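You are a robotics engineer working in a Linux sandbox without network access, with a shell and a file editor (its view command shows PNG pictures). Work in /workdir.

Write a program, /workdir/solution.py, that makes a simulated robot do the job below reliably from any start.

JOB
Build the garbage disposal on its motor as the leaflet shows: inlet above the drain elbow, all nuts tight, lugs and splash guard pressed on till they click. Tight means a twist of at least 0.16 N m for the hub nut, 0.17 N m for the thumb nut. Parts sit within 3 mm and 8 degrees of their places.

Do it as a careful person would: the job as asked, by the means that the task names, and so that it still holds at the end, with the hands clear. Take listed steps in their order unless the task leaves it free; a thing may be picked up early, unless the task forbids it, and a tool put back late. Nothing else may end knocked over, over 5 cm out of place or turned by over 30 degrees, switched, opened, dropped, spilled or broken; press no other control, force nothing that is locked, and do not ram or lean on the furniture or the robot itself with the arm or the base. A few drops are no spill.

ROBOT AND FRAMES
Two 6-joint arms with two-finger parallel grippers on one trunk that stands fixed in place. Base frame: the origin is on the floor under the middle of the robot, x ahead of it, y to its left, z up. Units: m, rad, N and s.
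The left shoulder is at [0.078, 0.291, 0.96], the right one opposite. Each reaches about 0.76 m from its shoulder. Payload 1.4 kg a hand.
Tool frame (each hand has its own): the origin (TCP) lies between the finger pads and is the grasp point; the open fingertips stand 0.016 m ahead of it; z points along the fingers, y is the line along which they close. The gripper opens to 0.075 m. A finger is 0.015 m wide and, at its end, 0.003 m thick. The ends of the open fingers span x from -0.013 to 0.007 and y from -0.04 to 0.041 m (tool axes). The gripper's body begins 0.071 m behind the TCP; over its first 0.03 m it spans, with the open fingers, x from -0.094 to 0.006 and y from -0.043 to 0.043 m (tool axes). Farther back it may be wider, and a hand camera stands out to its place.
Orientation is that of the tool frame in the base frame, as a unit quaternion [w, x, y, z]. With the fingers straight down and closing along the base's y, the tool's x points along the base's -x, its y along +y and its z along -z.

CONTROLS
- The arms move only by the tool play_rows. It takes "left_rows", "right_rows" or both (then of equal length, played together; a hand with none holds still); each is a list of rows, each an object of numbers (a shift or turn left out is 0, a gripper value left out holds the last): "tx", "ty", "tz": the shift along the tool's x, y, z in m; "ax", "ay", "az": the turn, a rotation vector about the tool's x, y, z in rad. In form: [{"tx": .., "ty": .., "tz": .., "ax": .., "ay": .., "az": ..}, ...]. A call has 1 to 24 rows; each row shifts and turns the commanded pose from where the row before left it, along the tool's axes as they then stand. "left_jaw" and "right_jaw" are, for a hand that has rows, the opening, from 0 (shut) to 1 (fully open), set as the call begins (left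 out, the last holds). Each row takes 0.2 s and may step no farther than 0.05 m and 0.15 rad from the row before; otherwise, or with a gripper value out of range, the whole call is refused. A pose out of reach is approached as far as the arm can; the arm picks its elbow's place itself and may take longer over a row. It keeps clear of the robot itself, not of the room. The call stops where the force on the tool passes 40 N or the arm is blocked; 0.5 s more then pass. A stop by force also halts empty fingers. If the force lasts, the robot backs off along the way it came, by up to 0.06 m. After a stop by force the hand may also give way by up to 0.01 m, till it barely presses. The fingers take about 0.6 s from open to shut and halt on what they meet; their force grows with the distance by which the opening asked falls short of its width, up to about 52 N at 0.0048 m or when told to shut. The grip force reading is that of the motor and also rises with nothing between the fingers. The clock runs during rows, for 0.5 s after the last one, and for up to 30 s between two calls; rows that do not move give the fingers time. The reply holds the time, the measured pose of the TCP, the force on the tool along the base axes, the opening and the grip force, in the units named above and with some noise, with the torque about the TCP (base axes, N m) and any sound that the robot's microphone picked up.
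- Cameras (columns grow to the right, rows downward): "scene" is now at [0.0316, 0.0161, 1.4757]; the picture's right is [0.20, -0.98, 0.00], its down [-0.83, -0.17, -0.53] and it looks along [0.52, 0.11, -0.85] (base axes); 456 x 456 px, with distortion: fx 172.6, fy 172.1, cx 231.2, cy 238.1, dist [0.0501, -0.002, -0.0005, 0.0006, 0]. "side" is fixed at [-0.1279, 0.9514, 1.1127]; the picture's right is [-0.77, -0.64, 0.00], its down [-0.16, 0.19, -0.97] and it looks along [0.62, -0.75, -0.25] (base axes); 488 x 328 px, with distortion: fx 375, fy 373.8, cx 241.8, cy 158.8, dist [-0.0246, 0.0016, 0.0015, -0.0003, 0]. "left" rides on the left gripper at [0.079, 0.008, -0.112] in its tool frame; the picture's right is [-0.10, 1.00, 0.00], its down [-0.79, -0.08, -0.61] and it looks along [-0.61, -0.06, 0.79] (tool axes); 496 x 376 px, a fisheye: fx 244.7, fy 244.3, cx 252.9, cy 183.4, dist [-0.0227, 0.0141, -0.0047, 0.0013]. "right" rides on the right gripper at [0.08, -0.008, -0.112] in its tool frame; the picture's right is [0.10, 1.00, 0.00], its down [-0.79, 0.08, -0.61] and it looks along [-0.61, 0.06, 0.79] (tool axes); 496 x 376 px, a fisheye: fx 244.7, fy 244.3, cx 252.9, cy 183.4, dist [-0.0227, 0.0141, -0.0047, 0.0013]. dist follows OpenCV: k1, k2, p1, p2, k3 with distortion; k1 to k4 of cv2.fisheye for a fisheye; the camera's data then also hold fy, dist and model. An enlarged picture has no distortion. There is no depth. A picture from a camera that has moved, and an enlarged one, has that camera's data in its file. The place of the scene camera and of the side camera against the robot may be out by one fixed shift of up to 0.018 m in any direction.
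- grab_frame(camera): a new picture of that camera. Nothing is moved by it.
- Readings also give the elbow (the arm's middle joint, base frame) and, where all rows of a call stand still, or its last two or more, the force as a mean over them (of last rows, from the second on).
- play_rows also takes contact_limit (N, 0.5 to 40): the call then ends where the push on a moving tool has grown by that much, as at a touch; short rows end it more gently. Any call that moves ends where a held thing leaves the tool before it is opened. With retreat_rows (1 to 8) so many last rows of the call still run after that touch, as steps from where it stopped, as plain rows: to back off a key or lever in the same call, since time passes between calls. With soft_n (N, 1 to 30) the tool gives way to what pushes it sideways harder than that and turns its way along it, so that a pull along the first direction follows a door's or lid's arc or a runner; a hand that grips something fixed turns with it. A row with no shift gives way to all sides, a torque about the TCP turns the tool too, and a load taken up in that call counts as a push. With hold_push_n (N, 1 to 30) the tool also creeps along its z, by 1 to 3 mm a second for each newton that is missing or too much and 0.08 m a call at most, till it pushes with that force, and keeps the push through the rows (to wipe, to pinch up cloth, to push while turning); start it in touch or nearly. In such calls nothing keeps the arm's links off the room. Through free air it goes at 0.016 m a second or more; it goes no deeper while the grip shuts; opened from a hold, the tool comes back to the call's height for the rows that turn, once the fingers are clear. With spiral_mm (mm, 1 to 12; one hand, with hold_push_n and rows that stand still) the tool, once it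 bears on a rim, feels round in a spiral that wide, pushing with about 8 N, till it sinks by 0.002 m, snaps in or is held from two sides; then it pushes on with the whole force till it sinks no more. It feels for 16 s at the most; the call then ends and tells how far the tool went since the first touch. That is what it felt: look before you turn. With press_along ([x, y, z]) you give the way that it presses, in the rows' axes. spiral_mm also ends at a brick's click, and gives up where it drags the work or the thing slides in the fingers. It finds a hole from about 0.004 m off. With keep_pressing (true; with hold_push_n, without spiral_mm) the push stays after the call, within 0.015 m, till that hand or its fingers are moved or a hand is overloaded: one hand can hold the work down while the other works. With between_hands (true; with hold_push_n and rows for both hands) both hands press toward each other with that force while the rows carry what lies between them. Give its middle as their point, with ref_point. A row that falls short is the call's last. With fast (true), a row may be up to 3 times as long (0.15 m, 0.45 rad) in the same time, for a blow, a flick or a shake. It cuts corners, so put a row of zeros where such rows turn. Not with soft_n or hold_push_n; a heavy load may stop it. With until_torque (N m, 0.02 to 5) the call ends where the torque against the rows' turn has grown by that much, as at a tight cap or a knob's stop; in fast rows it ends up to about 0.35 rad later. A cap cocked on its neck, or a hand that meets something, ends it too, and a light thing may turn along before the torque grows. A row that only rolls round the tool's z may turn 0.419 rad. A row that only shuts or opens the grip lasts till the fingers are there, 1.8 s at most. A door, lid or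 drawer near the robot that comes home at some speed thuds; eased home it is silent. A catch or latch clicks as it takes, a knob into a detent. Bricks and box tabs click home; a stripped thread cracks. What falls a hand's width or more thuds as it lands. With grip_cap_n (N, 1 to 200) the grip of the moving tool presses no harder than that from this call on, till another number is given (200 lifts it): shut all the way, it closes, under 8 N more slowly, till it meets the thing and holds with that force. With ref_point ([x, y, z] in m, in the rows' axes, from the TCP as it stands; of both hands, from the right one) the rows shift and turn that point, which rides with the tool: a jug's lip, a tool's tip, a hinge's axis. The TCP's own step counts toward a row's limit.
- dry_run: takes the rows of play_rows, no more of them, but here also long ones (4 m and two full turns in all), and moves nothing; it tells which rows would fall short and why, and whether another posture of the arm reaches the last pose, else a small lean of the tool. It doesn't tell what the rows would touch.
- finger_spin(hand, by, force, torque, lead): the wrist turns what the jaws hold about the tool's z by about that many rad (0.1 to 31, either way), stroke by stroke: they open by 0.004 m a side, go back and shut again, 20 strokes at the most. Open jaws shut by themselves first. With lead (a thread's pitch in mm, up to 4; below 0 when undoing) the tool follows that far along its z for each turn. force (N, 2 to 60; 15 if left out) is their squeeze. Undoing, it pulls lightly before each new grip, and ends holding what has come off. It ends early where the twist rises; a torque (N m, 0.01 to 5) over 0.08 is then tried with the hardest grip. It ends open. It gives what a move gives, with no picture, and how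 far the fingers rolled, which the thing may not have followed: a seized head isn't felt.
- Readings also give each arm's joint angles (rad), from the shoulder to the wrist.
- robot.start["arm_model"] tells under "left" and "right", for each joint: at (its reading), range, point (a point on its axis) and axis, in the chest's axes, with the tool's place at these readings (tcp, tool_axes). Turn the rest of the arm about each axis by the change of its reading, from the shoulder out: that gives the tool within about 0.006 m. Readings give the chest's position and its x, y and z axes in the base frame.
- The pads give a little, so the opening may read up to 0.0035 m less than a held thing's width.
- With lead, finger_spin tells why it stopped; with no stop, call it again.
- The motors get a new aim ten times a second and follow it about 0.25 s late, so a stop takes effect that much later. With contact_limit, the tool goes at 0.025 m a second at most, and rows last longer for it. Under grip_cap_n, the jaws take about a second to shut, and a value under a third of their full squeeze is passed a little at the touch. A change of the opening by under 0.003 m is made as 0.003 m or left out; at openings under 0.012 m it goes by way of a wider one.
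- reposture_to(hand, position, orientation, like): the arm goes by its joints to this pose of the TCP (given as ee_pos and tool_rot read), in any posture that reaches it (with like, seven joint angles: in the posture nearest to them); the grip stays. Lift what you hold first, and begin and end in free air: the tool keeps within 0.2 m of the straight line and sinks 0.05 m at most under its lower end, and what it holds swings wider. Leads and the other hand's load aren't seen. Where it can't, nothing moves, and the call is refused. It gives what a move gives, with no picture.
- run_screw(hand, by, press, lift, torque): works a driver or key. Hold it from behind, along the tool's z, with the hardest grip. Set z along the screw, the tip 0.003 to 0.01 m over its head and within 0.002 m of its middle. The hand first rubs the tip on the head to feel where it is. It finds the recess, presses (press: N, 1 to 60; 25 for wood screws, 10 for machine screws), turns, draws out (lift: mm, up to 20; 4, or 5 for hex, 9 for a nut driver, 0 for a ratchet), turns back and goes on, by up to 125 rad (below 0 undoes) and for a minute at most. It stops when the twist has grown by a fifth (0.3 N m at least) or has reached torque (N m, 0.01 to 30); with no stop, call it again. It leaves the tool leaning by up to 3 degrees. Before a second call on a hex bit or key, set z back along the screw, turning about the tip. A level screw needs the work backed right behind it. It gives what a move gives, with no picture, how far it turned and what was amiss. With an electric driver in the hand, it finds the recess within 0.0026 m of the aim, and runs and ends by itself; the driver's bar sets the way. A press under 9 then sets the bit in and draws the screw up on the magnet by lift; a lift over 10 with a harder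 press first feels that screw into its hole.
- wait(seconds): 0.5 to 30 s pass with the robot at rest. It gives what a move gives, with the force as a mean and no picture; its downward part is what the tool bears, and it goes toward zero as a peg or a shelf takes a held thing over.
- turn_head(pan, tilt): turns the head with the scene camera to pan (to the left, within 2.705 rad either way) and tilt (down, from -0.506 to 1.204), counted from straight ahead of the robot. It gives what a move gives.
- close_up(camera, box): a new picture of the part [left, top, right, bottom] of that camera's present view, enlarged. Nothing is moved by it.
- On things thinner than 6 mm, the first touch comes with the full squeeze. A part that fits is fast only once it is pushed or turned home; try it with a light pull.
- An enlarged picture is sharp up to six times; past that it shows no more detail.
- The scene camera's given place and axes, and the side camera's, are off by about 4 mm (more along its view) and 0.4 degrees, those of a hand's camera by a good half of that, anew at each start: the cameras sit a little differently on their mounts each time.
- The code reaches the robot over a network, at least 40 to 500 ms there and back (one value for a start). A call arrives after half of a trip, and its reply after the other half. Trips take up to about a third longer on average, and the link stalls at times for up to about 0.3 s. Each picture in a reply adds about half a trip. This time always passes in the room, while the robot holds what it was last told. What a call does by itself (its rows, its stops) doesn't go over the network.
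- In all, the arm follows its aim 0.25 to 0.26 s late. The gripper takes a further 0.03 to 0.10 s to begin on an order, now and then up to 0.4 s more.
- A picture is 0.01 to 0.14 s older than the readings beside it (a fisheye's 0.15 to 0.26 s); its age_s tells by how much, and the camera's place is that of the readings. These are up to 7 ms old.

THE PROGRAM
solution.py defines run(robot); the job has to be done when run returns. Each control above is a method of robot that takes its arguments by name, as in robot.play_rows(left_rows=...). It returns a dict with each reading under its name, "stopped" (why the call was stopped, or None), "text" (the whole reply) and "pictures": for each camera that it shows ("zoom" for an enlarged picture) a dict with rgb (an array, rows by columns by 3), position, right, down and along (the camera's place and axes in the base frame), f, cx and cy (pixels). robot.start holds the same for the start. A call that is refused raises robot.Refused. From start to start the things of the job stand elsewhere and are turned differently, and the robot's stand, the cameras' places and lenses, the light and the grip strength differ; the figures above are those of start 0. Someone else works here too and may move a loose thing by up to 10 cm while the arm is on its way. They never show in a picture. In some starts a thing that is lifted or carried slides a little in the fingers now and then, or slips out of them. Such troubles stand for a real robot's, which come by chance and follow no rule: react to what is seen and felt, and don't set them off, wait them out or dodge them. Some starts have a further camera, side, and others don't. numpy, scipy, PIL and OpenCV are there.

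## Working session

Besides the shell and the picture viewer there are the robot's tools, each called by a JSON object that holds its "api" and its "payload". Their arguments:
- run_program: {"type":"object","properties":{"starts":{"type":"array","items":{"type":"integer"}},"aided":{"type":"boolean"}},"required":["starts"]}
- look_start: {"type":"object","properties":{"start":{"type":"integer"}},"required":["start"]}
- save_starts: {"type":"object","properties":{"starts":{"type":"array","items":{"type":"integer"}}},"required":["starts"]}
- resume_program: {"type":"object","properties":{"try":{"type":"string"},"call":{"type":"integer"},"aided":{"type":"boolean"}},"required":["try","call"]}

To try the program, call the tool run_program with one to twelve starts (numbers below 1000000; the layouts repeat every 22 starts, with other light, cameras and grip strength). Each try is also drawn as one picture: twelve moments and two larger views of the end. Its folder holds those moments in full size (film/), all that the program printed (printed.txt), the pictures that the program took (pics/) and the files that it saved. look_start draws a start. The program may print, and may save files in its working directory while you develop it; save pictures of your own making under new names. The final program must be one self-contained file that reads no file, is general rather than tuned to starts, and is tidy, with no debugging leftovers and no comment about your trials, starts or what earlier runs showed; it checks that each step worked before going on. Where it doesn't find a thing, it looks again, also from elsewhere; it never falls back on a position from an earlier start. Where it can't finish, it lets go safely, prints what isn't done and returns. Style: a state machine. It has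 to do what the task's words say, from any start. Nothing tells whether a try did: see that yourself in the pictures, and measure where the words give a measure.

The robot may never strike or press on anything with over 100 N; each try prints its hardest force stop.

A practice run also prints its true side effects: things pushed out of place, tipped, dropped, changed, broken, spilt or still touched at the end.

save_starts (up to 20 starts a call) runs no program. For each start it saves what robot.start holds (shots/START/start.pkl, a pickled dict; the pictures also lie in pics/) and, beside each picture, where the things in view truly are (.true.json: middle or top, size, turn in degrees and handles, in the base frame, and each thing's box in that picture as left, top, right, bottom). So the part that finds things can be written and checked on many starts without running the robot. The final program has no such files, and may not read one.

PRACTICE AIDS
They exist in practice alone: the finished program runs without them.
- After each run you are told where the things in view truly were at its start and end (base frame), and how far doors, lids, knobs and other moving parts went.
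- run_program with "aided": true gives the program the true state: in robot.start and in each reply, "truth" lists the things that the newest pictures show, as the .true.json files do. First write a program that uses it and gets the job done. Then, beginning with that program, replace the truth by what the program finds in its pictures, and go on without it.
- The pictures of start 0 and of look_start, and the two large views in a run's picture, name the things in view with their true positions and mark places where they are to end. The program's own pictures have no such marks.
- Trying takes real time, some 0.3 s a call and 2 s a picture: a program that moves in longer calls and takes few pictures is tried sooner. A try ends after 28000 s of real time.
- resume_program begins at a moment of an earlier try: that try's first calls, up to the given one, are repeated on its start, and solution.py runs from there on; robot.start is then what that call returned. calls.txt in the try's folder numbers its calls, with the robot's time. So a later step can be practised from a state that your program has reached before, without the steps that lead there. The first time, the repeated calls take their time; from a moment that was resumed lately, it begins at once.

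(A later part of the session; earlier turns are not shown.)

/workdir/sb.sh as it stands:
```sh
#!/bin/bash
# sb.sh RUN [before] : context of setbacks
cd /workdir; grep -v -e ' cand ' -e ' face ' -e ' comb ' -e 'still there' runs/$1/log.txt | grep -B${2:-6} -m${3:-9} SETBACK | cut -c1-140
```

```bash
cd /workdir && for s in 48 56; do echo "## $s"; grep -v -e ' cand ' -e ' face ' -e ' comb ' -e 'still there' runs/047_start$s/log.txt | sed -n '/== fetch seal/,/== plan turntable/p' | grep -v "arrive\|self \|assembly\|survey\|== rev\|== rec\|== cho" | cut -c1-120; done
```

```text
## 48
199 306 == fetch seal real 558 cpu 57
200 310 travel left 10 (305.7 291.3 791.8 y2 l172.0) [0.6 -3.4 -0.1 | 0.3 0.2 0.2]
202 310 sight seal 0.776 768 [-0.4 -0.0 1.1 | 0.0 -0.3 0.3]
205 317 at grasp [-1.1 -0.5 -0.0 | 0.1 0.1 0.2]
206 320 gap 0.0266 [-0.9 -0.5 0.1 | -0.2 0.1 0.1]
208 321 hold seal 0.964 0.794 730 1 [-0.8 0.1 1.0 | -0.3 0.5 0.0]
209 326 travel left 12 (367.1 127.9 937.2 y-33 l171.5) [-0.1 2.4 -0.9 | 0.1 0.3 0.0]
211 326 hold seal 0.964 0.753 729 1 [-0.0 -0.0 0.1 | -0.0 -0.0 -0.3]
211 326 == insert seal real 594 cpu 60
212 326 miss [-0.9 1.8 -11.8 | 0.0 0.1 -0.0]
214 329 miss [0.3 1.5 0.3 | 0.1 0.0 0.0]
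216 332 miss [-0.4 -0.8 1.0 | -0.0 -0.1 0.0]
218 334 miss [-0.5 -0.9 0.3 | -0.1 -0.0 -0.0]
220 336 miss [-0.2 -0.7 -0.0 | 0.0 -0.1 0.0]
222 339 miss [-0.7 1.2 0.1 | 0.1 0.1 0.0]
224 341 miss [0.4 0.5 0.5 | 0.0 -0.1 0.0]
225 341 hold seal 0.964 0.803 729 1 [0.0 -0.0 -0.0 | -0.0 0.0 -0.3]
226 344   sink to 26 [-1.3 -0.7 27.3 | -0.2 -0.3 -0.1] [1.8 -0.2 1.5]
227 346   sink to 14 [-0.3 -0.1 17.1 | -0.2 -0.5 -0.1] [1.7 0.3 1.1]
230 350 == inspect seal real 650 cpu 62
231 350 part seal 0.842 240 [-1.2 0.7 2.7 | -0.4 0.0 -0.7]
231 350 == press seal real 652 cpu 62
232 351 travel left 1 (369.5 126.5 925.5 y-28 l172.0) [0.4 -0.0 -2.2 | 0.1 0.1 -0.0]
236 357 == inspect seal real 662 cpu 63
237 357 part seal 0.841 237 [-1.2 0.7 2.7 | -0.5 -0.4 0.3]
237 357 == press seal real 664 cpu 63
238 359 travel left 3 (369.4 126.2 925.5 y-13 l172.0) [-0.4 1.3 1.0 | 0.0 -0.1 0.5]
242 364 == inspect seal real 677 cpu 64
243 364 part seal 0.85 236 [-1.3 0.5 2.7 | -0.2 0.1 0.4]
243 364 == press seal real 679 cpu 64
244 367 travel left 5 (369.7 126.8 925.5 y-42 l172.0) [-1.2 -1.3 1.8 | -0.4 -0.0 -0.7]
248 373 == inspect seal real 693 cpu 64
249 373 part seal 0.835 232 [-0.8 0.7 2.0 | 0.2 0.4 0.0]
249 373 == plan turntable real 695 cpu 65
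## 56
95 146 == fetch seal real 280 cpu 31
96 152 travel left 19 (346.7 240.7 790.6 y61 l130.0) [-0.5 1.9 -0.6 | 0.3 -0.1 -0.0]
98 152 sight seal 0.848 651 [-1.0 -0.3 0.4 | 0.2 0.0 1.7]
100 157 at grasp [1.1 0.1 0.3 | 0.1 -0.2 0.1]
101 160 gap 0.0252 [1.2 -0.0 0.4 | 0.1 -0.1 -0.1]
103 161 hold seal 0.929 0.879 550 1 [-0.6 -0.2 0.1 | 0.1 0.1 -2.3]
104 167 travel left 20 (369.4 377.6 935.1 y14 l129.7) [-0.9 0.9 -2.9 | -0.1 0.3 -0.0]
106 167 hold seal 0.929 0.875 562 1 [0.0 0.0 0.1 | -0.4 0.1 -0.3]
106 167 == insert seal real 320 cpu 34
107 167 miss [-1.6 0.9 -12.2 | 0.0 -0.1 -0.0]
109 171 miss [0.6 1.6 0.2 | 0.3 -0.2 0.0]
111 173 miss [0.1 -0.6 0.4 | -0.2 -0.1 -0.0]
113 175 miss [-0.4 0.0 0.3 | -0.0 0.0 -0.0]
114 175 hold seal 0.929 0.904 557 1 [-0.0 0.0 0.0 | -0.3 -0.0 -0.3]
115 179   sink to 26 [0.4 -0.2 27.6 | 0.4 -0.3 0.0] [2.0 1.6 0.8]
116 181   sink to 14 [2.6 1.4 21.3 | 0.6 -1.4 0.1] [-5.6 -2.4 1.7]
119 184 == inspect seal real 357 cpu 35
120 184 part seal 0.692 181 [-3.1 -0.6 22.2 | -4.5 13.2 25.6]
121 187 travel left 7 (380.8 381.3 929.3 y14 l174.3) [-0.6 0.4 -1.5 | 0.1 0.7 0.4]
121 187 == inspect seal real 362 cpu 36
122 187 part seal 0.876 227 [0.4 -0.2 18.6 | -7.2 17.0 -3.8]
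123 190 travel left 7 (380.8 381.3 959.3 y60 l174.3) [-0.5 -0.1 1.6 | 0.2 0.1 -0.2]
123 190 == inspect seal real 367 cpu 36
124 190 part seal 0.828 291 [-0.0 -0.6 19.1 | -6.6 17.3 0.1]
124 190 SETBACK the seal sits badly
127 197 travel left 16 (89.5 478.2 1002.0 y-5 l179.6) [-1.0 -1.9 -0.7 | -0.3 0.0 0.5]
128 197 motor 0.806 494 [0.1 -0.2 -0.8 | 0.0 -0.2 -0.1]
141 197 == plan seal real 395 cpu 39
141 197 plan seal 0.497 left 15 0.5 True
141 197 == fetch seal real 396 cpu 39
142 206 travel left 10 (381.7 379.9 937.4 y-16 l176.3) [-0.8 0.6 -3.6 | 0.2 0.4 0.2]
144 206 sight seal 0.845 714 [-1.7 0.7 2.2 | -0.1 0.4 -0.4]
146 211 at grasp [0.1 -0.3 1.3 | 0.2 -0.4 0.2]
147 214 gap 0.0274 [0.5 -0.2 1.1 | 0.1 -0.3 0.1]
149 216 hold seal 1 0.854 714 1 [0.1 0.1 0.0 | 0.1 -1.3 -0.5]
150 218 travel left 3 (376.3 378.2 938.1 y26 l166.0) [-0.5 -0.5 1.8 | 0.3 -0.4 0.1]
152 218 hold seal 1 0.809 715 1 [-0.1 0.0 0.2 | -0.1 -0.1 -0.6]
152 218 == insert seal real 427 cpu 41
153 218 miss [-0.8 -0.5 -8.1 | 0.6 -0.2 -0.0]
155 222 miss [-1.2 0.1 0.5 | 0.0 0.1 0.0]
157 224 miss [0.4 -0.2 0.7 | 0.1 -0.1 -0.0]
158 224 hold seal 1 0.828 715 1 [-0.0 0.0 0.1 | -0.3 -0.1 -0.9]
159 227   sink to 26 [0.5 0.3 28.7 | 0.0 -0.3 0.1] [3.4 0.5 3.2]
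160 229   sink to 14 [0.8 0.2 18.9 | 0.3 -0.5 0.0] [-3.4 0.5 0.8]
163 232 == inspect seal real 457 cpu 42
164 232 part seal 0.858 234 [0.6 0.1 18.2 | -5.1 14.4 0.9]
165 235 travel left 6 (379.4 379.9 955.7 y-32 l174.3) [-0.7 -0.7 -0.5 | -0.5 0.2 0.4]
165 235 == inspect seal real 462 cpu 43
166 235 part seal 0.82 289 [-0.5 -0.3 19.4 | -5.5 14.9 3.4]
167 238 travel left 7 (379.4 379.9 955.7 y14 l174.3) [0.0 -0.5 -1.1 | 0.1 0.2 -0.1]
167 238 == inspect seal real 468 cpu 43
168 238 part seal 0.833 267 [-0.2 -0.3 18.8 | -5.3 15.3 -1.4]
168 238 SETBACK the seal sits badly
171 244 travel left 10 (90.3 479.0 1001.9 y-14 l179.7) [-0.4 -3.1 0.5 | -0.5 0.1 0.1]
172 244 motor 0.8 494 [-0.0 -0.0 -0.8 | 0.1 -0.2 -0.0]
185 244 == plan seal real 492 cpu 46
185 244 plan seal 0.886 left 8 0.9 True
185 244 == fetch seal real 493 cpu 46
186 253 travel left 11 (382.7 379.4 936.3 y-67 l169.4) [0.2 0.3 -1.2 | 0.3 0.1 -0.1]
188 253 sight seal 0.862 732 [-1.2 0.2 2.3 | 0.0 0.1 -0.1]
190 258 at grasp [0.0 0.4 0.1 | 0.1 0.2 0.2]
191 261 gap 0.0269 [0.3 0.3 -0.5 | 0.3 0.0 0.0]
193 262 hold seal 1 0.876 706 1 [0.6 0.1 0.7 | -0.2 -0.1 0.4]
194 265 travel left 4 (378.6 378.5 936.7 y68 l171.9) [-1.1 1.0 0.7 | 0.3 -0.2 0.2]
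196 265 hold seal 1 0.797 708 1 [-0.1 0.0 0.1 | 0.1 -0.0 0.9]
196 265 == insert seal real 530 cpu 48
197 265 miss [-1.0 2.2 -10.0 | 0.8 -0.2 -0.0]
199 269 miss [0.3 -0.5 1.5 | -0.1 -0.1 -0.0]
201 271 miss [-1.2 -0.5 -1.6 | -0.1 0.2 0.0]
203 273 miss [0.1 0.5 -0.2 | 0.1 -0.1 -0.0]
204 273 hold seal 1 0.789 710 1 [0.0 0.0 -0.1 | 0.1 -0.0 0.3]
205 276   sink to 26 [0.3 0.5 27.8 | 0.2 -0.3 -0.3] [1.3 0.7 0.8]
206 278   sink to 14 [-0.2 -0.7 16.2 | 0.2 -0.3 -0.3] [-5.4 -1.0 -1.0]
209 282 == inspect seal real 567 cpu 50
210 282 part seal 0.769 238 [0.7 0.6 1.0 | 3.7 -0.3 -0.8]
210 282 == plan turntable real 568 cpu 50
```

```bash
cd /workdir && cat m.sh; ./m.sh 3 480 047_56:120 122 124 164 047_48:231 249; grep -h "part seal" runs/0[3-4]*/log.txt | cut -c1-90 | awk '{print $5,$7,$8,$9,$11,$12}' | tr '\n' ';'
```

```text
#!/bin/bash
# m.sh COLS SIZE RUN:CALL ... -> view/a.jpg
cd /workdir; python3 - "$@" <<'P'
import sys,glob,cv2,numpy as np
c,S=int(sys.argv[1]),int(sys.argv[2]);ims=[];run=None
for a in sys.argv[3:]:
    if ':' in a: run,a=a.split(':')
    r,s=run.split('_')
    for f in sorted(glob.glob(f'runs/{r}_start{s}/ov/{int(a):04d}_*.jpg')):
        im=cv2.imread(f);k=S/max(im.shape[:2]);im=cv2.resize(im,None,fx=k,fy=k,interpolation=cv2.INTER_AREA if k<1 else cv2.INTER_CUBIC)
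        o=np.zeros((S,S,3),np.uint8);o[:im.shape[0],:im.shape[1]]=im[:S,:S];cv2.putText(o,s+' '+f.split('/')[-1][:-4],(3,15),0,.5,(0,255,255),1);ims.append(o)
ims+=[0*ims[0]]*(-len(ims)%c)
cv2.imwrite('view/a.jpg',np.vstack([np.hstack(ims[i:i+c]) for i in range(0,len(ims),c)]))
P
0.865 [-0.3 0.2 0.9 -0.4 0.4;0.798 [-0.8 0.0 1.1 0.2 -0.6;0.79 [-0.3 -0.1 0.9 0.3 -0.2;0.774 [-0.6 0.3 0.6 -0.9 0.4;0.624 [-6.9 0.8 24.0 8.0 10.6;0.593 [-1.6 0.1 20.0 1.4 -1.2;0.79 [0.2 -0.2 2.4 4.3 0.1;0.866 [-0.7 0.2 1.7 -0.2 -0.4;0.766 [0.3 -0.0 0.6 -0.7 0.1;0.78 [-0.6 0.1 1.3 -0.3 0.4;0.827 [-0.1 -0.1 17.0 6.9 8.8;0.787 [-0.5 0.3 1.4 2.0 0.7;0.81 [-0.1 0.2 1.2 0.1 -1.2;0.828 [-0.2 -0.6 0.9 -0.1 -0.2;0.731 [-0.5 0.2 1.1 -1.1 0.3;0.823 [-0.2 0.2 0.7 0.4 -0.0;0.867 [1.0 -0.1 0.0 -0.4 0.3;0.767 [0.0 0.5 1.3 5.8 -5.6;0.793 [-0.9 -0.0 1.4 0.0 0.5;0.789 [0.2 0.2 0.9 0.6 0.5;0.841 [-0.0 0.3 0.7 0.9 0.2;0.796 [0.4 0.2 0.3 0.3 0.4;0.535 [-1.0 0.5 18.6 4.3 16.4;0.582 [-0.5 -0.0 19.7 -0.3 -4.7;0.741 [-0.0 0.5 1.0 2.1 -0.7;0.852 [0.2 -0.1 0.8 -0.1 0.1;0.765 [0.2 -0.3 0.4 -0.1 0.1;0.842 [-0.7 -0.4 20.0 -6.2 16.3;0.84 [-0.4 -0.1 19.8 -5.8 16.1;0.869 [-0.1 -0.1 19.4 -6.7 16.0;0.785 [-0.1 0.3 19.3 -0.5 16.8;0.83 [-0.2 0.2 19.8 1.3 16.7;0.88 [-0.2 0.3 19.8 0.0 16.7;0.816 [-0.8 -0.1 0.9 -1.0 0.2;0.816 [-0.9 0.4 0.7 0.4 0.2;0.842 [-1.2 0.7 2.7 -0.4 0.0;0.841 [-1.2 0.7 2.7 -0.5 -0.4;0.85 [-1.3 0.5 2.7 -0.2 0.1;0.835 [-0.8 0.7 2.0 0.2 0.4;0.692 [-3.1 -0.6 22.2 -4.5 13.2;0.876 [0.4 -0.2 18.6 -7.2 17.0;0.828 [-0.0 -0.6 19.1 -6.6 17.3;0.858 [0.6 0.1 18.2 -5.1 14.4;0.82 [-0.5 -0.3 19.4 -5.5 14.9;0.833 [-0.2 -0.3 18.8 -5.3 15.3;0.769 [0.7 0.6 1.0 3.7 -0.3;0.845 [-0.2 -0.3 1.4 0.1 0.4;
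```

View /workdir/view/a.jpg

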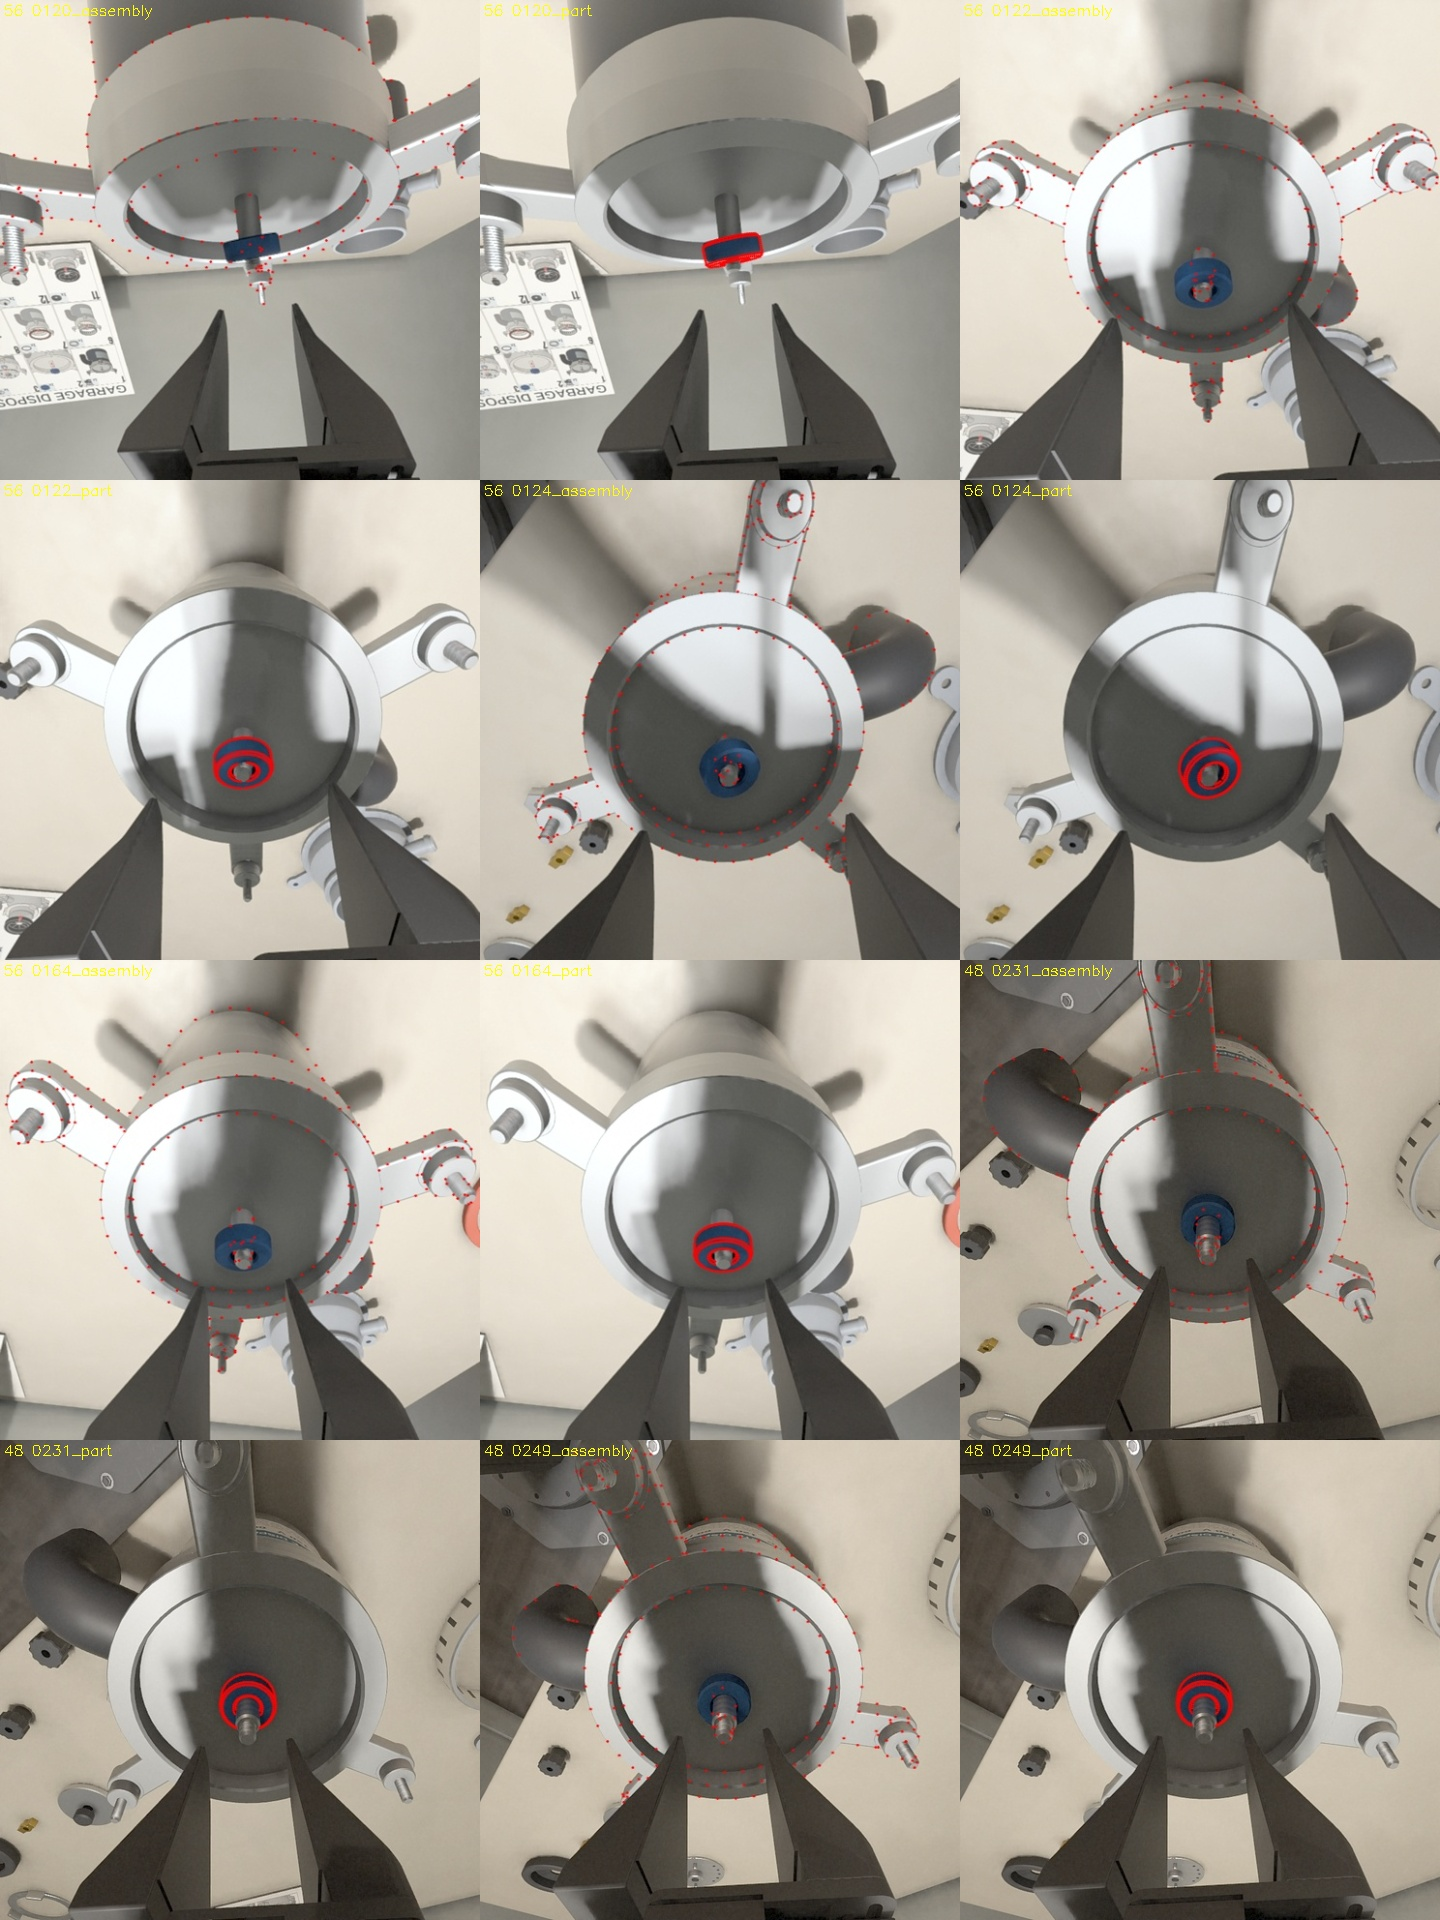

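```bash
cd /workdir && grep -v -e ' cand ' -e ' face ' -e ' comb ' -e 'still there' runs/047_start62/log.txt | sed -n '/SETBACK the lug/,/== plan hub/p' | grep -v "arrive\|self \|survey\|== rev\|== rec\|== cho" | cut -c1-120 | awk '!/assembly/'; grep -v -e ' cand ' runs/047_start62/log.txt | sed -n '/== plan stopper/,/END/p' | grep -v "arrive\|self \|assembly" | cut -c1-120
```

```text
166 241 SETBACK the lug is not where it was
170 252 travel right 22 (106.6 -461.4 1003.6 y-123 l175.6) [0.9 3.4 -3.0 | 0.1 0.2 0.1]
171 252 motor 0.805 477 [0.1 0.0 0.1 | -0.2 -0.0 0.1]
182 252 == plan lug real 535 cpu 53
182 252 plan lug 7.51 right 44 7.5 True
182 252 == fetch lug real 536 cpu 54
184 266 travel right 25 (650.4 -174.8 792.4 y63 l136.0) [-2.2 0.3 -7.2 | -0.1 0.8 0.1]
186 266 sight lug 0.746 465 [2.7 1.0 0.0 | 0.6 0.3 -0.2]
190 274 at grasp [2.0 0.4 6.0 | 0.1 -0.5 -0.0]
192 277 gap 0.0119 [-0.4 -0.3 0.0 | -0.2 0.1 0.0]
194 279 hold lug 1 0.806 375 1 [0.7 -0.1 -1.3 | -0.2 0.2 0.3]
195 284 travel right 16 (429.7 -188.2 923.4 y28 l136.0) [-1.9 0.6 -4.3 | -0.2 0.3 -0.2]
197 284 hold lug 1 0.751 375 1 [0.1 -0.0 -0.1 | 0.0 0.1 0.0]
197 284 == insert lug real 582 cpu 56
198 284 carrier 0.804 [-0.3 -0.2 0.1 | -0.1 0.1 -0.1]
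198 284 miss [-5.2 1.0 -14.2 | -0.2 0.3 0.1]
200 287 carrier 0.826 [-0.2 -0.1 0.2 | -0.0 0.0 0.4]
200 287 miss [-0.1 -0.4 -1.1 | 0.1 -0.2 0.6]
202 290 carrier 0.798 [-0.2 -0.1 0.2 | 0.0 0.0 -0.0]
202 290 miss [1.0 -1.2 0.3 | -0.0 -0.1 -0.1]
204 292 carrier 0.811 [-0.2 -0.1 0.2 | -0.0 0.0 -0.3]
204 292 miss [-0.7 -0.8 -0.2 | -0.3 0.1 -0.3]
206 294 carrier 0.804 [-0.2 -0.1 0.2 | -0.0 0.0 0.0]
206 294 miss [0.0 0.3 1.4 | 0.2 -0.1 -0.1]
207 294 hold lug 1 0.732 373 1 [-0.6 0.0 0.9 | 0.5 -0.1 -0.0]
208 294 carrier 0.806 [-0.2 -0.1 0.2 | -0.0 0.0 0.1]
208 294 miss [-0.9 -0.2 1.6 | 0.5 0.2 0.3]
210 298 carrier 0.808 [-0.2 -0.2 0.2 | -0.0 0.0 -0.2]
210 298 miss [0.4 -0.2 -0.2 | 0.0 -0.0 -0.2]
212 300 carrier 0.819 [-0.2 -0.1 0.2 | 0.0 0.1 0.6]
212 300 miss [-0.2 0.4 -1.1 | 0.1 0.3 0.6]
213 303   sink to -5 [0.6 -0.1 4.5 | 0.8 -0.6 0.2] [-5.4 -2.6 5.4]
214 305   sink to -8 [0.5 0.7 3.8 | 0.9 -0.6 0.2] [-6.8 -2.3 7.9]
216 307 hold lug 1 0.73 374 1 [-0.0 0.0 0.1 | -0.1 0.6 0.0]
217 307 carrier 0.818 [0.1 0.0 0.2 | -0.1 0.2 1.3]
217 307 miss [0.8 0.7 1.0 | -0.3 -1.1 1.4]
219 310 carrier 0.828 [0.2 0.1 0.1 | -0.1 0.2 0.1]
219 310 miss [-1.1 -0.9 -0.1 | 0.0 -0.1 0.1]
221 312 carrier 0.809 [0.1 0.1 0.2 | -0.1 0.2 -0.3]
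221 312 miss [-0.0 0.0 -0.3 | -0.1 -0.0 -0.4]
222 312 hold lug 1 0.757 374 1 [0.5 -0.1 -0.8 | 0.2 0.0 -0.1]
223 312 carrier 0.808 [0.1 0.1 0.2 | -0.1 0.1 -0.1]
223 312 miss [0.7 0.7 -0.6 | 0.1 0.0 -0.6]
225 316 carrier 0.832 [0.2 0.1 0.1 | -0.1 0.2 0.3]
225 316 miss [0.3 1.1 -0.8 | 0.1 0.0 0.2]
227 318 carrier 0.827 [0.2 0.1 0.1 | -0.2 0.2 0.0]
227 318 miss [-0.5 0.1 0.9 | -0.0 0.0 0.4]
228 321   sink to -5 [0.1 0.7 5.3 | 0.4 -0.2 0.1] [-4.1 -1.6 8.9]
229 323   sink to -8 [0.6 1.0 4.8 | 0.6 -1.0 0.3] [-7.3 -2.6 9.3]
231 324 hold lug 1 0.764 368 1 [0.2 -0.1 -0.2 | 0.4 2.3 0.4]
232 324 carrier 0.808 [0.1 0.1 0.2 | -0.0 0.2 0.7]
232 324 miss [2.0 0.7 0.2 | 1.0 -2.3 1.1]
234 327 carrier 0.815 [0.2 0.1 0.1 | -0.1 0.2 -0.2]
234 327 miss [1.3 -0.5 0.2 | -0.1 -0.1 -0.6]
236 330 carrier 0.81 [0.1 0.1 0.2 | -0.2 0.2 0.0]
236 330 miss [-0.8 -0.4 -0.1 | -0.2 0.3 0.1]
238 332 carrier 0.799 [0.2 0.1 0.1 | -0.1 0.2 -0.2]
238 332 miss [-0.4 0.3 0.1 | 0.1 -0.2 -0.0]
239 332 hold lug 1 0.768 368 1 [0.2 0.0 -0.2 | -0.2 0.1 -0.4]
240 336   sink to -5 [5.1 1.2 8.3 | 0.5 -1.8 -0.1] [0.7 -0.6 6.8]
241 338   sink to -8 [4.9 2.2 7.8 | 0.7 -1.7 0.0] [-5.3 -2.7 9.4]
243 339 hold lug 1 0.763 368 1 [-0.1 -0.0 0.2 | 0.1 -0.0 0.2]
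244 339 carrier 0.813 [0.2 0.1 0.2 | -0.1 0.2 -0.3]
244 339 miss [-0.7 -0.6 -0.0 | 0.0 -0.3 0.2]
246 342 carrier 0.805 [0.3 0.1 0.1 | -0.1 0.3 0.4]
246 342 miss [1.0 -1.2 -0.1 | -0.2 -0.2 0.4]
248 344 carrier 0.813 [0.3 0.1 0.2 | -0.1 0.2 0.1]
248 344 miss [-0.8 0.4 0.2 | 0.2 0.1 0.1]
250 347 carrier 0.805 [0.3 0.1 0.1 | -0.2 0.3 -0.2]
250 347 miss [-0.5 0.0 0.2 | 0.1 -0.0 -0.4]
251 347 hold lug 1 0.783 369 1 [0.1 -0.0 -0.1 | -0.1 0.1 -0.2]
252 350   sink to -5 [0.9 0.1 0.3 | 0.3 -0.6 -0.0] [-2.0 -0.7 3.8]
253 353 push 10 13 [-4.0 0.1 -4.3 | -0.1 0.9 0.3] [1.8 0.4 7.2]
254 355 push 13 13 [-5.0 0.6 -5.4 | 0.0 1.1 0.3] [4.4 1.5 10.5]
257 359 == inspect lug real 793 cpu 66
258 359 carrier 0.84 [0.2 0.0 0.1 | -0.2 0.2 -1.5]
258 359 part lug 0.837 162 [0.3 0.3 0.9 | 0.2 0.4 1.0]
258 359 == press lug real 795 cpu 66
259 363 travel right 10 (437.7 -184.6 938.9 y6 l180.0) [0.2 0.9 -2.2 | -0.4 0.4 -0.0]
260 363 carrier 0.797 [0.2 0.1 0.3 | -0.1 -0.0 0.2]
263 369 push 10 39.3 [-0.4 0.5 -4.0 | -0.0 0.3 -0.0] [0.8 0.6 8.1]
264 371 push 14 39.3 [-0.2 0.4 -5.6 | -0.1 0.5 -0.0] [0.2 0.2 10.9]
265 372 push 18 39.3 [-0.7 0.7 -6.6 | -0.2 0.7 -0.0] [-0.3 -0.7 14.2]
266 374 HEARD snap
266 374 push 22 39.3 [-0.4 0.5 -8.1 | -0.1 0.7 -0.1] [1.9 1.3 17.5]
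268 376 == inspect lug real 832 cpu 67
269 376 carrier 0.804 [0.2 0.2 0.4 | -0.0 -0.0 -1.0]
269 376 part lug 0.878 201 [0.3 0.2 -0.6 | 0.7 0.8 1.1]
269 376 == plan hub nut real 833 cpu 67
788 1368 == plan stopper real 3615 cpu 114
788 1368 plan stopper 0.451 right 22 0.5 True
788 1368 == fetch stopper real 3615 cpu 115
789 1375 travel right 18 (311.6 -259.6 812.5 y-43 l158.0) [0.7 -0.0 -0.1 | 0.2 -0.2 0.0]
791 1375 sight stopper 0.901 582 [-0.8 0.6 2.3 | -0.4 -0.2 -1.4]
793 1380 at grasp [-0.2 -0.1 0.6 | 0.0 -0.1 0.1]
794 1381 gap 0.0205 [-0.2 0.3 0.7 | 0.0 -0.1 0.1]
796 1383 hold stopper 1 0.889 513 1 [0.2 -0.2 0.4 | -0.0 0.2 0.0]
797 1389 travel right 23 (460.7 -171.0 1028.5 y28 l157.7) [2.0 0.1 4.3 | 0.6 -1.0 0.5]
799 1389 hold stopper 1 0.881 513 1 [0.0 -0.0 0.0 | 0.1 -0.0 0.4]
799 1389 == insert stopper real 3670 cpu 118
800 1389 miss [1.9 1.5 -5.7 | 0.6 -1.1 -0.0]
802 1392 miss [2.4 -1.5 2.6 | 0.4 -0.8 -0.0]
804 1395 miss [1.1 -0.7 1.5 | 0.1 -0.1 -0.0]
806 1397 miss [-0.5 1.1 0.1 | 0.1 0.1 0.0]
808 1400 miss [-0.0 0.4 0.2 | -0.2 -0.1 -0.0]
809 1400 hold stopper 1 0.862 512 1 [-0.0 0.0 0.0 | -0.3 -0.1 -0.5]
810 1402   sink to 7 [-0.1 0.8 12.3 | 0.1 -0.4 0.1] [-5.6 -2.7 -0.5]
811 1404   sink to -2 [-0.6 1.3 11.1 | 0.7 -1.2 0.2] [4.9 1.5 8.5]
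812 1406   sink to -5 [-0.7 0.1 9.9 | 0.4 -1.3 0.1] [-1.6 -1.0 5.1]
814 1408 hold stopper 1 0.844 512 1 [-0.9 0.0 0.4 | -0.5 -2.5 -1.2]
815 1408 miss [-1.7 -0.5 -5.9 | -1.2 2.8 0.0]
817 1411 miss [0.5 -0.9 -2.0 | -0.1 0.1 -0.0]
819 1413 miss [-0.5 -1.3 -0.5 | -0.1 -0.0 -0.0]
821 1415 miss [0.2 0.4 1.5 | 0.1 -0.1 -0.0]
822 1415 hold stopper 1 0.875 509 1 [-0.0 0.0 -0.1 | -0.5 -0.1 -1.6]
823 1418   sink to 7 [-0.6 0.3 5.7 | -0.1 0.1 0.1] [8.0 2.9 3.8]
824 1420   sink to -2 [-0.7 1.1 0.2 | -0.1 -0.1 0.1] [-4.1 -2.4 -2.2]
826 1422 == inspect stopper real 3781 cpu 121
827 1422 part stopper 0.807 364 [-0.4 -0.3 1.4 | 0.1 0.2 1.1]
827 1422 == choose stopper real 3783 cpu 122
827 1422 == finish None real 3783 cpu 122
830 1430 travel right 21 (108.2 -462.4 1002.5 y-118 l175.4) [-1.1 0.3 -3.3 | -0.6 0.3 -0.4]
830 1430 END []
```

```bash
cd /workdir && ./sb.sh 047_start56 14 3 | tail -16; grep -A14 "SETBACK the hopper" runs/047_start56/log.txt | grep -v "still there" | cut -c1-120; ./sb.sh 047_start62 5 2; grep -v -e ' cand ' -e ' face ' -e 'still there' runs/047_start48/log.txt | sed -n '/== hunt/,/== choose/p' | cut -c1-130; grep survey runs/047_start48/log.txt
```

```text
--
406 623 assembly 0.715 280 [0.1 0.0 0.9 | 0.0 -0.1 -0.3]
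406 623 miss [-0.2 -0.3 0.4 | -0.0 -0.1 -0.0]
407 623 hold gasket 1 0.832 708 1 [0.1 -0.1 0.1 | 0.1 -0.0 0.3]
408 625   sink to 12 [0.5 0.5 15.1 | -0.0 0.1 0.1] [-0.3 -0.5 2.0]
410 628 == inspect gasket real 1334 cpu 73
411 628 assembly 0.744 346 [0.0 0.1 1.2 | 0.0 -0.0 -0.2]
411 628 part gasket 0.769 516 [0.4 -0.2 0.0 | -0.1 -0.5 0.4]
411 628 == choose gasket real 1336 cpu 74
411 628 == plan hopper real 1336 cpu 74
411 628 plan hopper None left 30 2.4 False
411 628 == move_aside hopper real 1336 cpu 75
412 632 travel left 12 (557.1 516.9 866.4 y-24 l150.0) [1.1 -0.5 -3.6 | -0.2 0.2 -0.2]
413 632 self left 0.609 337 [-1.2 0.4 -0.5 | 0.2 -1.0 0.2]
414 632 sight hopper 0.685 469 [0.0 -0.2 1.0 | 0.0 -0.0 -0.2]
414 632 SETBACK the hopper is not as handy as it seemed
414 632 SETBACK the hopper is not as handy as it seemed
414 632 == recover hopper real 1346 cpu 75
416 636 == review hopper real 1349 cpu 75
417 640 travel left 16 (90.4 479.3 1000.4 y-140 l179.5) [-2.1 -0.9 0.0 | -0.1 0.5 0.4]
418 640 motor 0.795 403 [-0.1 -0.0 0.1 | 0.3 -0.2 -0.1]
431 640 survey []
431 640 == choose hopper real 1371 cpu 78
431 640 == plan hopper real 1371 cpu 78
82 119 plan turntable 1.22 right 8 1.2 True
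82 119 == fetch turntable real 239 cpu 28
83 124 travel right 16 (502.1 -367.2 797.8 y-29 l172.0) [-1.6 -1.2 -3.6 | 0.1 0.3 -0.2]
84 124 self right 0.372 516 [-5.0 5.2 4.6 | 0.6 -0.1 0.5]
85 124 sight turntable 0.0752 597 [-9.0 1.2 -0.3 | 0.1 -0.0 -0.7]
85 124 SETBACK the turntable is not where it was
--
163 237 plan lug 3.43 right 22 3.4 True
163 237 == fetch lug real 498 cpu 49
164 241 travel right 14 (446.8 51.0 793.5 y11 l158.0) [-1.5 -1.3 -7.4 | -0.5 0.8 -0.1]
165 241 self right 0.605 262 [-1.0 -1.7 1.2 | 0.1 0.2 0.2]
166 241 sight lug 0.048 500 [1.9 0.1 3.8 | -0.2 -0.0 0.2]
166 241 SETBACK the lug is not where it was
48 62 == hunt None real 127 cpu 24
49 66 travel right 8 (269.0 -84.8 1000.0 y46 l159.9) [-0.7 -0.4 -1.1 | -0.3 -0.2 0.2]
50 66 self right 0.718 395 [0.4 -1.0 -0.6 | -0.4 -0.0 0.2]
51 66 comb right [240.0 180.0 740.0] 24.6 ['mounting ring']
52 66 comb right [600.0 -60.0 740.0] 20.2 ['mounting ring']
53 66 comb right [280.0 20.0 740.0] 18.4 ['mounting ring']
54 66 comb right [420.0 -60.0 740.0] 6.1 ['mounting ring']
55 66 comb right [440.0 100.0 740.0] 4.9 ['mounting ring']
56 74 travel right 15 (147.1 -438.3 1001.0 y19 l177.7) [0.5 1.5 0.8 | 0.4 0.0 -0.4]
57 76 travel left 8 (360.0 300.0 1000.0 y-69 l159.9) [0.0 1.9 0.5 | -0.1 -0.2 -0.1]
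58 76 self left 0.829 536 [-0.4 1.5 0.3 | -0.0 -0.4 0.0]
59 76 comb left [700.0 160.0 740.0] 23 ['mounting ring']
60 76 comb left [260.0 380.0 740.0] 11.4 ['mounting ring']
61 76 comb left [540.0 380.0 740.0] 10 ['mounting ring']
62 76 comb left [540.0 240.0 740.0] 6.3 ['mounting ring']
63 76 comb left [340.0 480.0 740.0] 3.53 ['mounting ring']
64 82 travel left 8 (139.2 463.2 1003.0 y57 l174.9) [-0.8 0.3 -0.3 | 0.1 0.3 -0.1]
65 87 travel right 21 (336.3 -183.2 1000.0 y-46 l159.9) [2.1 1.2 2.1 | -0.1 -0.2 0.5]
66 87 self right 0.769 388 [-2.6 0.5 -0.2 | 0.1 -0.3 -0.1]
67 87 comb right [760.0 20.0 740.0] 21 ['mounting ring']
68 87 comb right [260.0 -160.0 740.0] 10.9 ['mounting ring']
69 87 comb right [460.0 -200.0 740.0] 3.1 ['mounting ring']
70 95 travel right 21 (146.7 -438.4 1000.6 y17 l177.8) [-0.9 2.1 -0.2 | 0.2 -0.0 -0.6]
71 100 travel left 20 (422.6 226.5 1000.0 y57 l174.3) [-1.0 -0.1 -1.0 | 0.2 0.1 -0.3]
72 100 self left 0.762 354 [0.9 -0.8 -1.4 | -0.1 -0.2 -0.1]
73 100 comb left [660.0 140.0 740.0] 11.3 ['mounting ring']
74 100 comb left [340.0 280.0 740.0] 4.75 ['mounting ring']
75 100 comb left [460.0 180.0 740.0] 2.3 ['mounting ring']
76 107 travel left 20 (139.3 464.8 1003.1 y58 l174.8) [0.2 -0.1 -0.6 | -0.0 0.1 0.0]
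77 110 travel right 8 (360.0 -300.0 1000.0 y69 l159.9) [1.6 -1.7 0.2 | 0.3 -0.4 0.2]
78 110 self right 0.787 587 [-2.0 1.8 0.2 | -0.0 -0.2 -0.0]
79 110 comb right [520.0 -300.0 740.0] 6.62 ['mounting ring']
80 110 comb right [300.0 -380.0 740.0] 4.71 ['mounting ring']
81 110 comb right [660.0 -200.0 740.0] 2.79 ['mounting ring']
82 110 comb right [380.0 -300.0 740.0] 1.96 ['mounting ring']
83 110 comb right [480.0 -440.0 740.0] 1.46 ['mounting ring']
84 116 travel right 8 (145.6 -436.2 1000.6 y9 l178.0) [-1.3 -0.6 -0.1 | 0.1 0.3 0.0]
85 120 travel left 17 (422.6 373.5 1000.0 y80 l174.3) [3.2 0.9 -1.6 | 0.4 0.2 -0.1]
86 120 self left 0.746 302 [-0.7 2.5 -1.0 | -0.8 -0.5 0.1]
87 120 comb left [740.0 440.0 740.0] 9.1 ['mounting ring']
88 120 comb left [280.0 300.0 740.0] 3.32 ['mounting ring']
89 120 comb left [560.0 460.0 740.0] 1.26 ['mounting ring']
90 127 travel left 17 (139.0 465.2 1003.1 y51 l174.7) [1.2 -0.3 -0.2 | 0.0 -0.0 0.2]
92 134 travel right 19 (351.8 154.4 1000.0 y57 l139.9) [3.2 1.1 -3.1 | 0.1 0.1 -0.0]
93 134 self right 0.826 514 [-2.0 0.2 -5.7 | -0.3 -0.3 -0.2]
94 134 comb right [220.0 540.0 740.0] 3.07 ['mounting ring']
95 134 comb right [760.0 260.0 740.0] 2.38 ['mounting ring']
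96 134 comb right [420.0 520.0 740.0] 1.4 ['mounting ring']
97 134 comb right [400.0 260.0 740.0] 1 ['mounting ring']
98 134 comb right [200.0 380.0 740.0] 0.839 ['mounting ring']
100 144 travel right 19 (145.4 -437.1 1000.6 y3 l178.1) [-0.2 3.1 2.4 | 0.2 -0.5 -0.4]
102 150 travel left 22 (351.8 -154.4 1000.0 y-23 l139.9) [1.2 -2.5 -0.4 | 0.1 -0.0 -0.1]
103 150 self left 0.737 465 [-2.7 3.2 4.0 | 1.0 -0.3 0.0]
104 150 comb left [280.0 -260.0 740.0] 2.4 ['mounting ring']
105 150 comb left [640.0 -380.0 740.0] 1.17 ['mounting ring']
106 150 comb left [240.0 -400.0 740.0] 0.932 ['mounting ring']
107 150 comb left [460.0 -500.0 740.0] 0.903 ['mounting ring']
108 157 travel left 15 (600.0 300.0 1000.0 y34 l139.9) [-0.8 2.4 -3.4 | -0.1 0.3 0.2]
109 157 self left 0.745 324 [-0.6 -3.6 2.5 | 0.1 0.4 0.2]
110 157 comb left [720.0 120.0 740.0] 5.01 ['mounting ring']
111 162 travel left 14 (141.0 463.7 1001.8 y48 l174.8) [-2.4 -2.7 -1.7 | -0.2 -0.0 0.1]
112 166 travel right 16 (589.2 -192.7 1000.0 y-23 l139.9) [2.6 -3.4 -0.3 | -0.1 -0.3 0.1]
113 166 self right 0.709 282 [-0.9 -2.1 4.4 | 0.2 -0.1 0.0]
114 166 comb right [700.0 -20.0 740.0] 3.59 ['mounting ring']
115 172 travel right 16 (145.6 -436.9 1000.9 y-7 l178.4) [-0.1 -0.1 -0.9 | 0.7 -0.5 -0.4]
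116 175 travel left 11 (505.7 604.9 1000.0 y69 l139.9) [1.8 0.7 3.1 | 0.2 -0.0 -0.1]
118 175 comb left [740.0 460.0 740.0] 2.82 ['mounting ring']
119 175 comb left [640.0 580.0 740.0] 0.326 ['mounting ring']
120 180 travel left 11 (141.0 463.7 1001.8 y48 l174.8) [-2.7 -0.5 -2.9 | -0.2 -0.0 0.4]
121 184 travel right 17 (336.3 -183.2 1000.0 y-11 l159.9) [0.0 0.5 1.3 | -0.1 -0.3 0.4]
122 184 self right 0.738 461 [1.1 0.1 -0.8 | 0.2 0.2 0.2]
123 184 comb right [200.0 0.0 740.0] 1.6 ['mounting ring']
124 184 comb right [500.0 -60.0 740.0] 0.6 ['mounting ring']
125 184 comb right [280.0 -160.0 740.0] 0.4 ['mounting ring']
126 190 travel right 9 (436.2 87.4 1000.0 y-23 l139.9) [1.1 1.4 -3.6 | -0.2 -0.5 0.2]
127 190 self right 0.75 558 [-0.9 -0.1 -2.2 | 0.0 -0.0 0.1]
128 190 comb right [820.0 360.0 740.0] 2.66 ['mounting ring']
130 201 travel right 22 (307.6 -469.4 1000.0 y34 l159.9) [-2.8 0.6 -0.2 | 0.6 -0.1 -0.4]
132 201 comb right [500.0 -640.0 740.0] 0.87 ['mounting ring']
133 201 comb right [320.0 -540.0 740.0] 0.506 ['mounting ring']
134 201 comb right [160.0 -560.0 740.0] 0.355 ['mounting ring']
135 201 comb right [620.0 -540.0 740.0] 0.226 []
135 201 == choose None real 373 cpu 49
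19 7 survey ['mounting ring']
35 31 survey ['mounting ring']
```

```bash
cd /workdir && grep "cand mounting\|leaflet" runs/047_start48/log.txt | cut -c1-140 | head -20; ./m.sh 2 900 047_48:35 135; ls runs/047_start48/pics | head -30 | tr '\n' ' '
```

```text
5 7 leaflet 0.988 191 (748.7 -245.2 753.0 y-5 l0.4) 315 -0.0676 0.239
125 184    cand mounting ring (181.7 -163.8 740.0 y-0 l0.0) 0.298 538 603 False -0.19 -0.0262 -0.0178
125 184    cand mounting ring (236.0 -184.8 740.0 y70 l0.0) 0.214 695 695 False -0.00846 -0.0183 -0.00756
135 201    cand mounting ring (586.3 -475.8 740.0 y13 l0.0) 0.84 687 685 True -0.314 -0.0669 -0.102
000_left.json 000_left.png 000_right.json 000_right.png 000_scene.json 000_scene.png 000_side.json 000_side.png 001_zoom.json 001_zoom.png 002_zoom.json 002_zoom.png 006_scene.json 006_scene.png 007_zoom.json 007_zoom.png 008_zoom.json 008_zoom.png 009_zoom.json 009_zoom.png 010_zoom.json 010_zoom.png 011_zoom.json 011_zoom.png 012_zoom.json 012_zoom.png 013_zoom.json 013_zoom.png 014_zoom.json 014_zoom.png 
```

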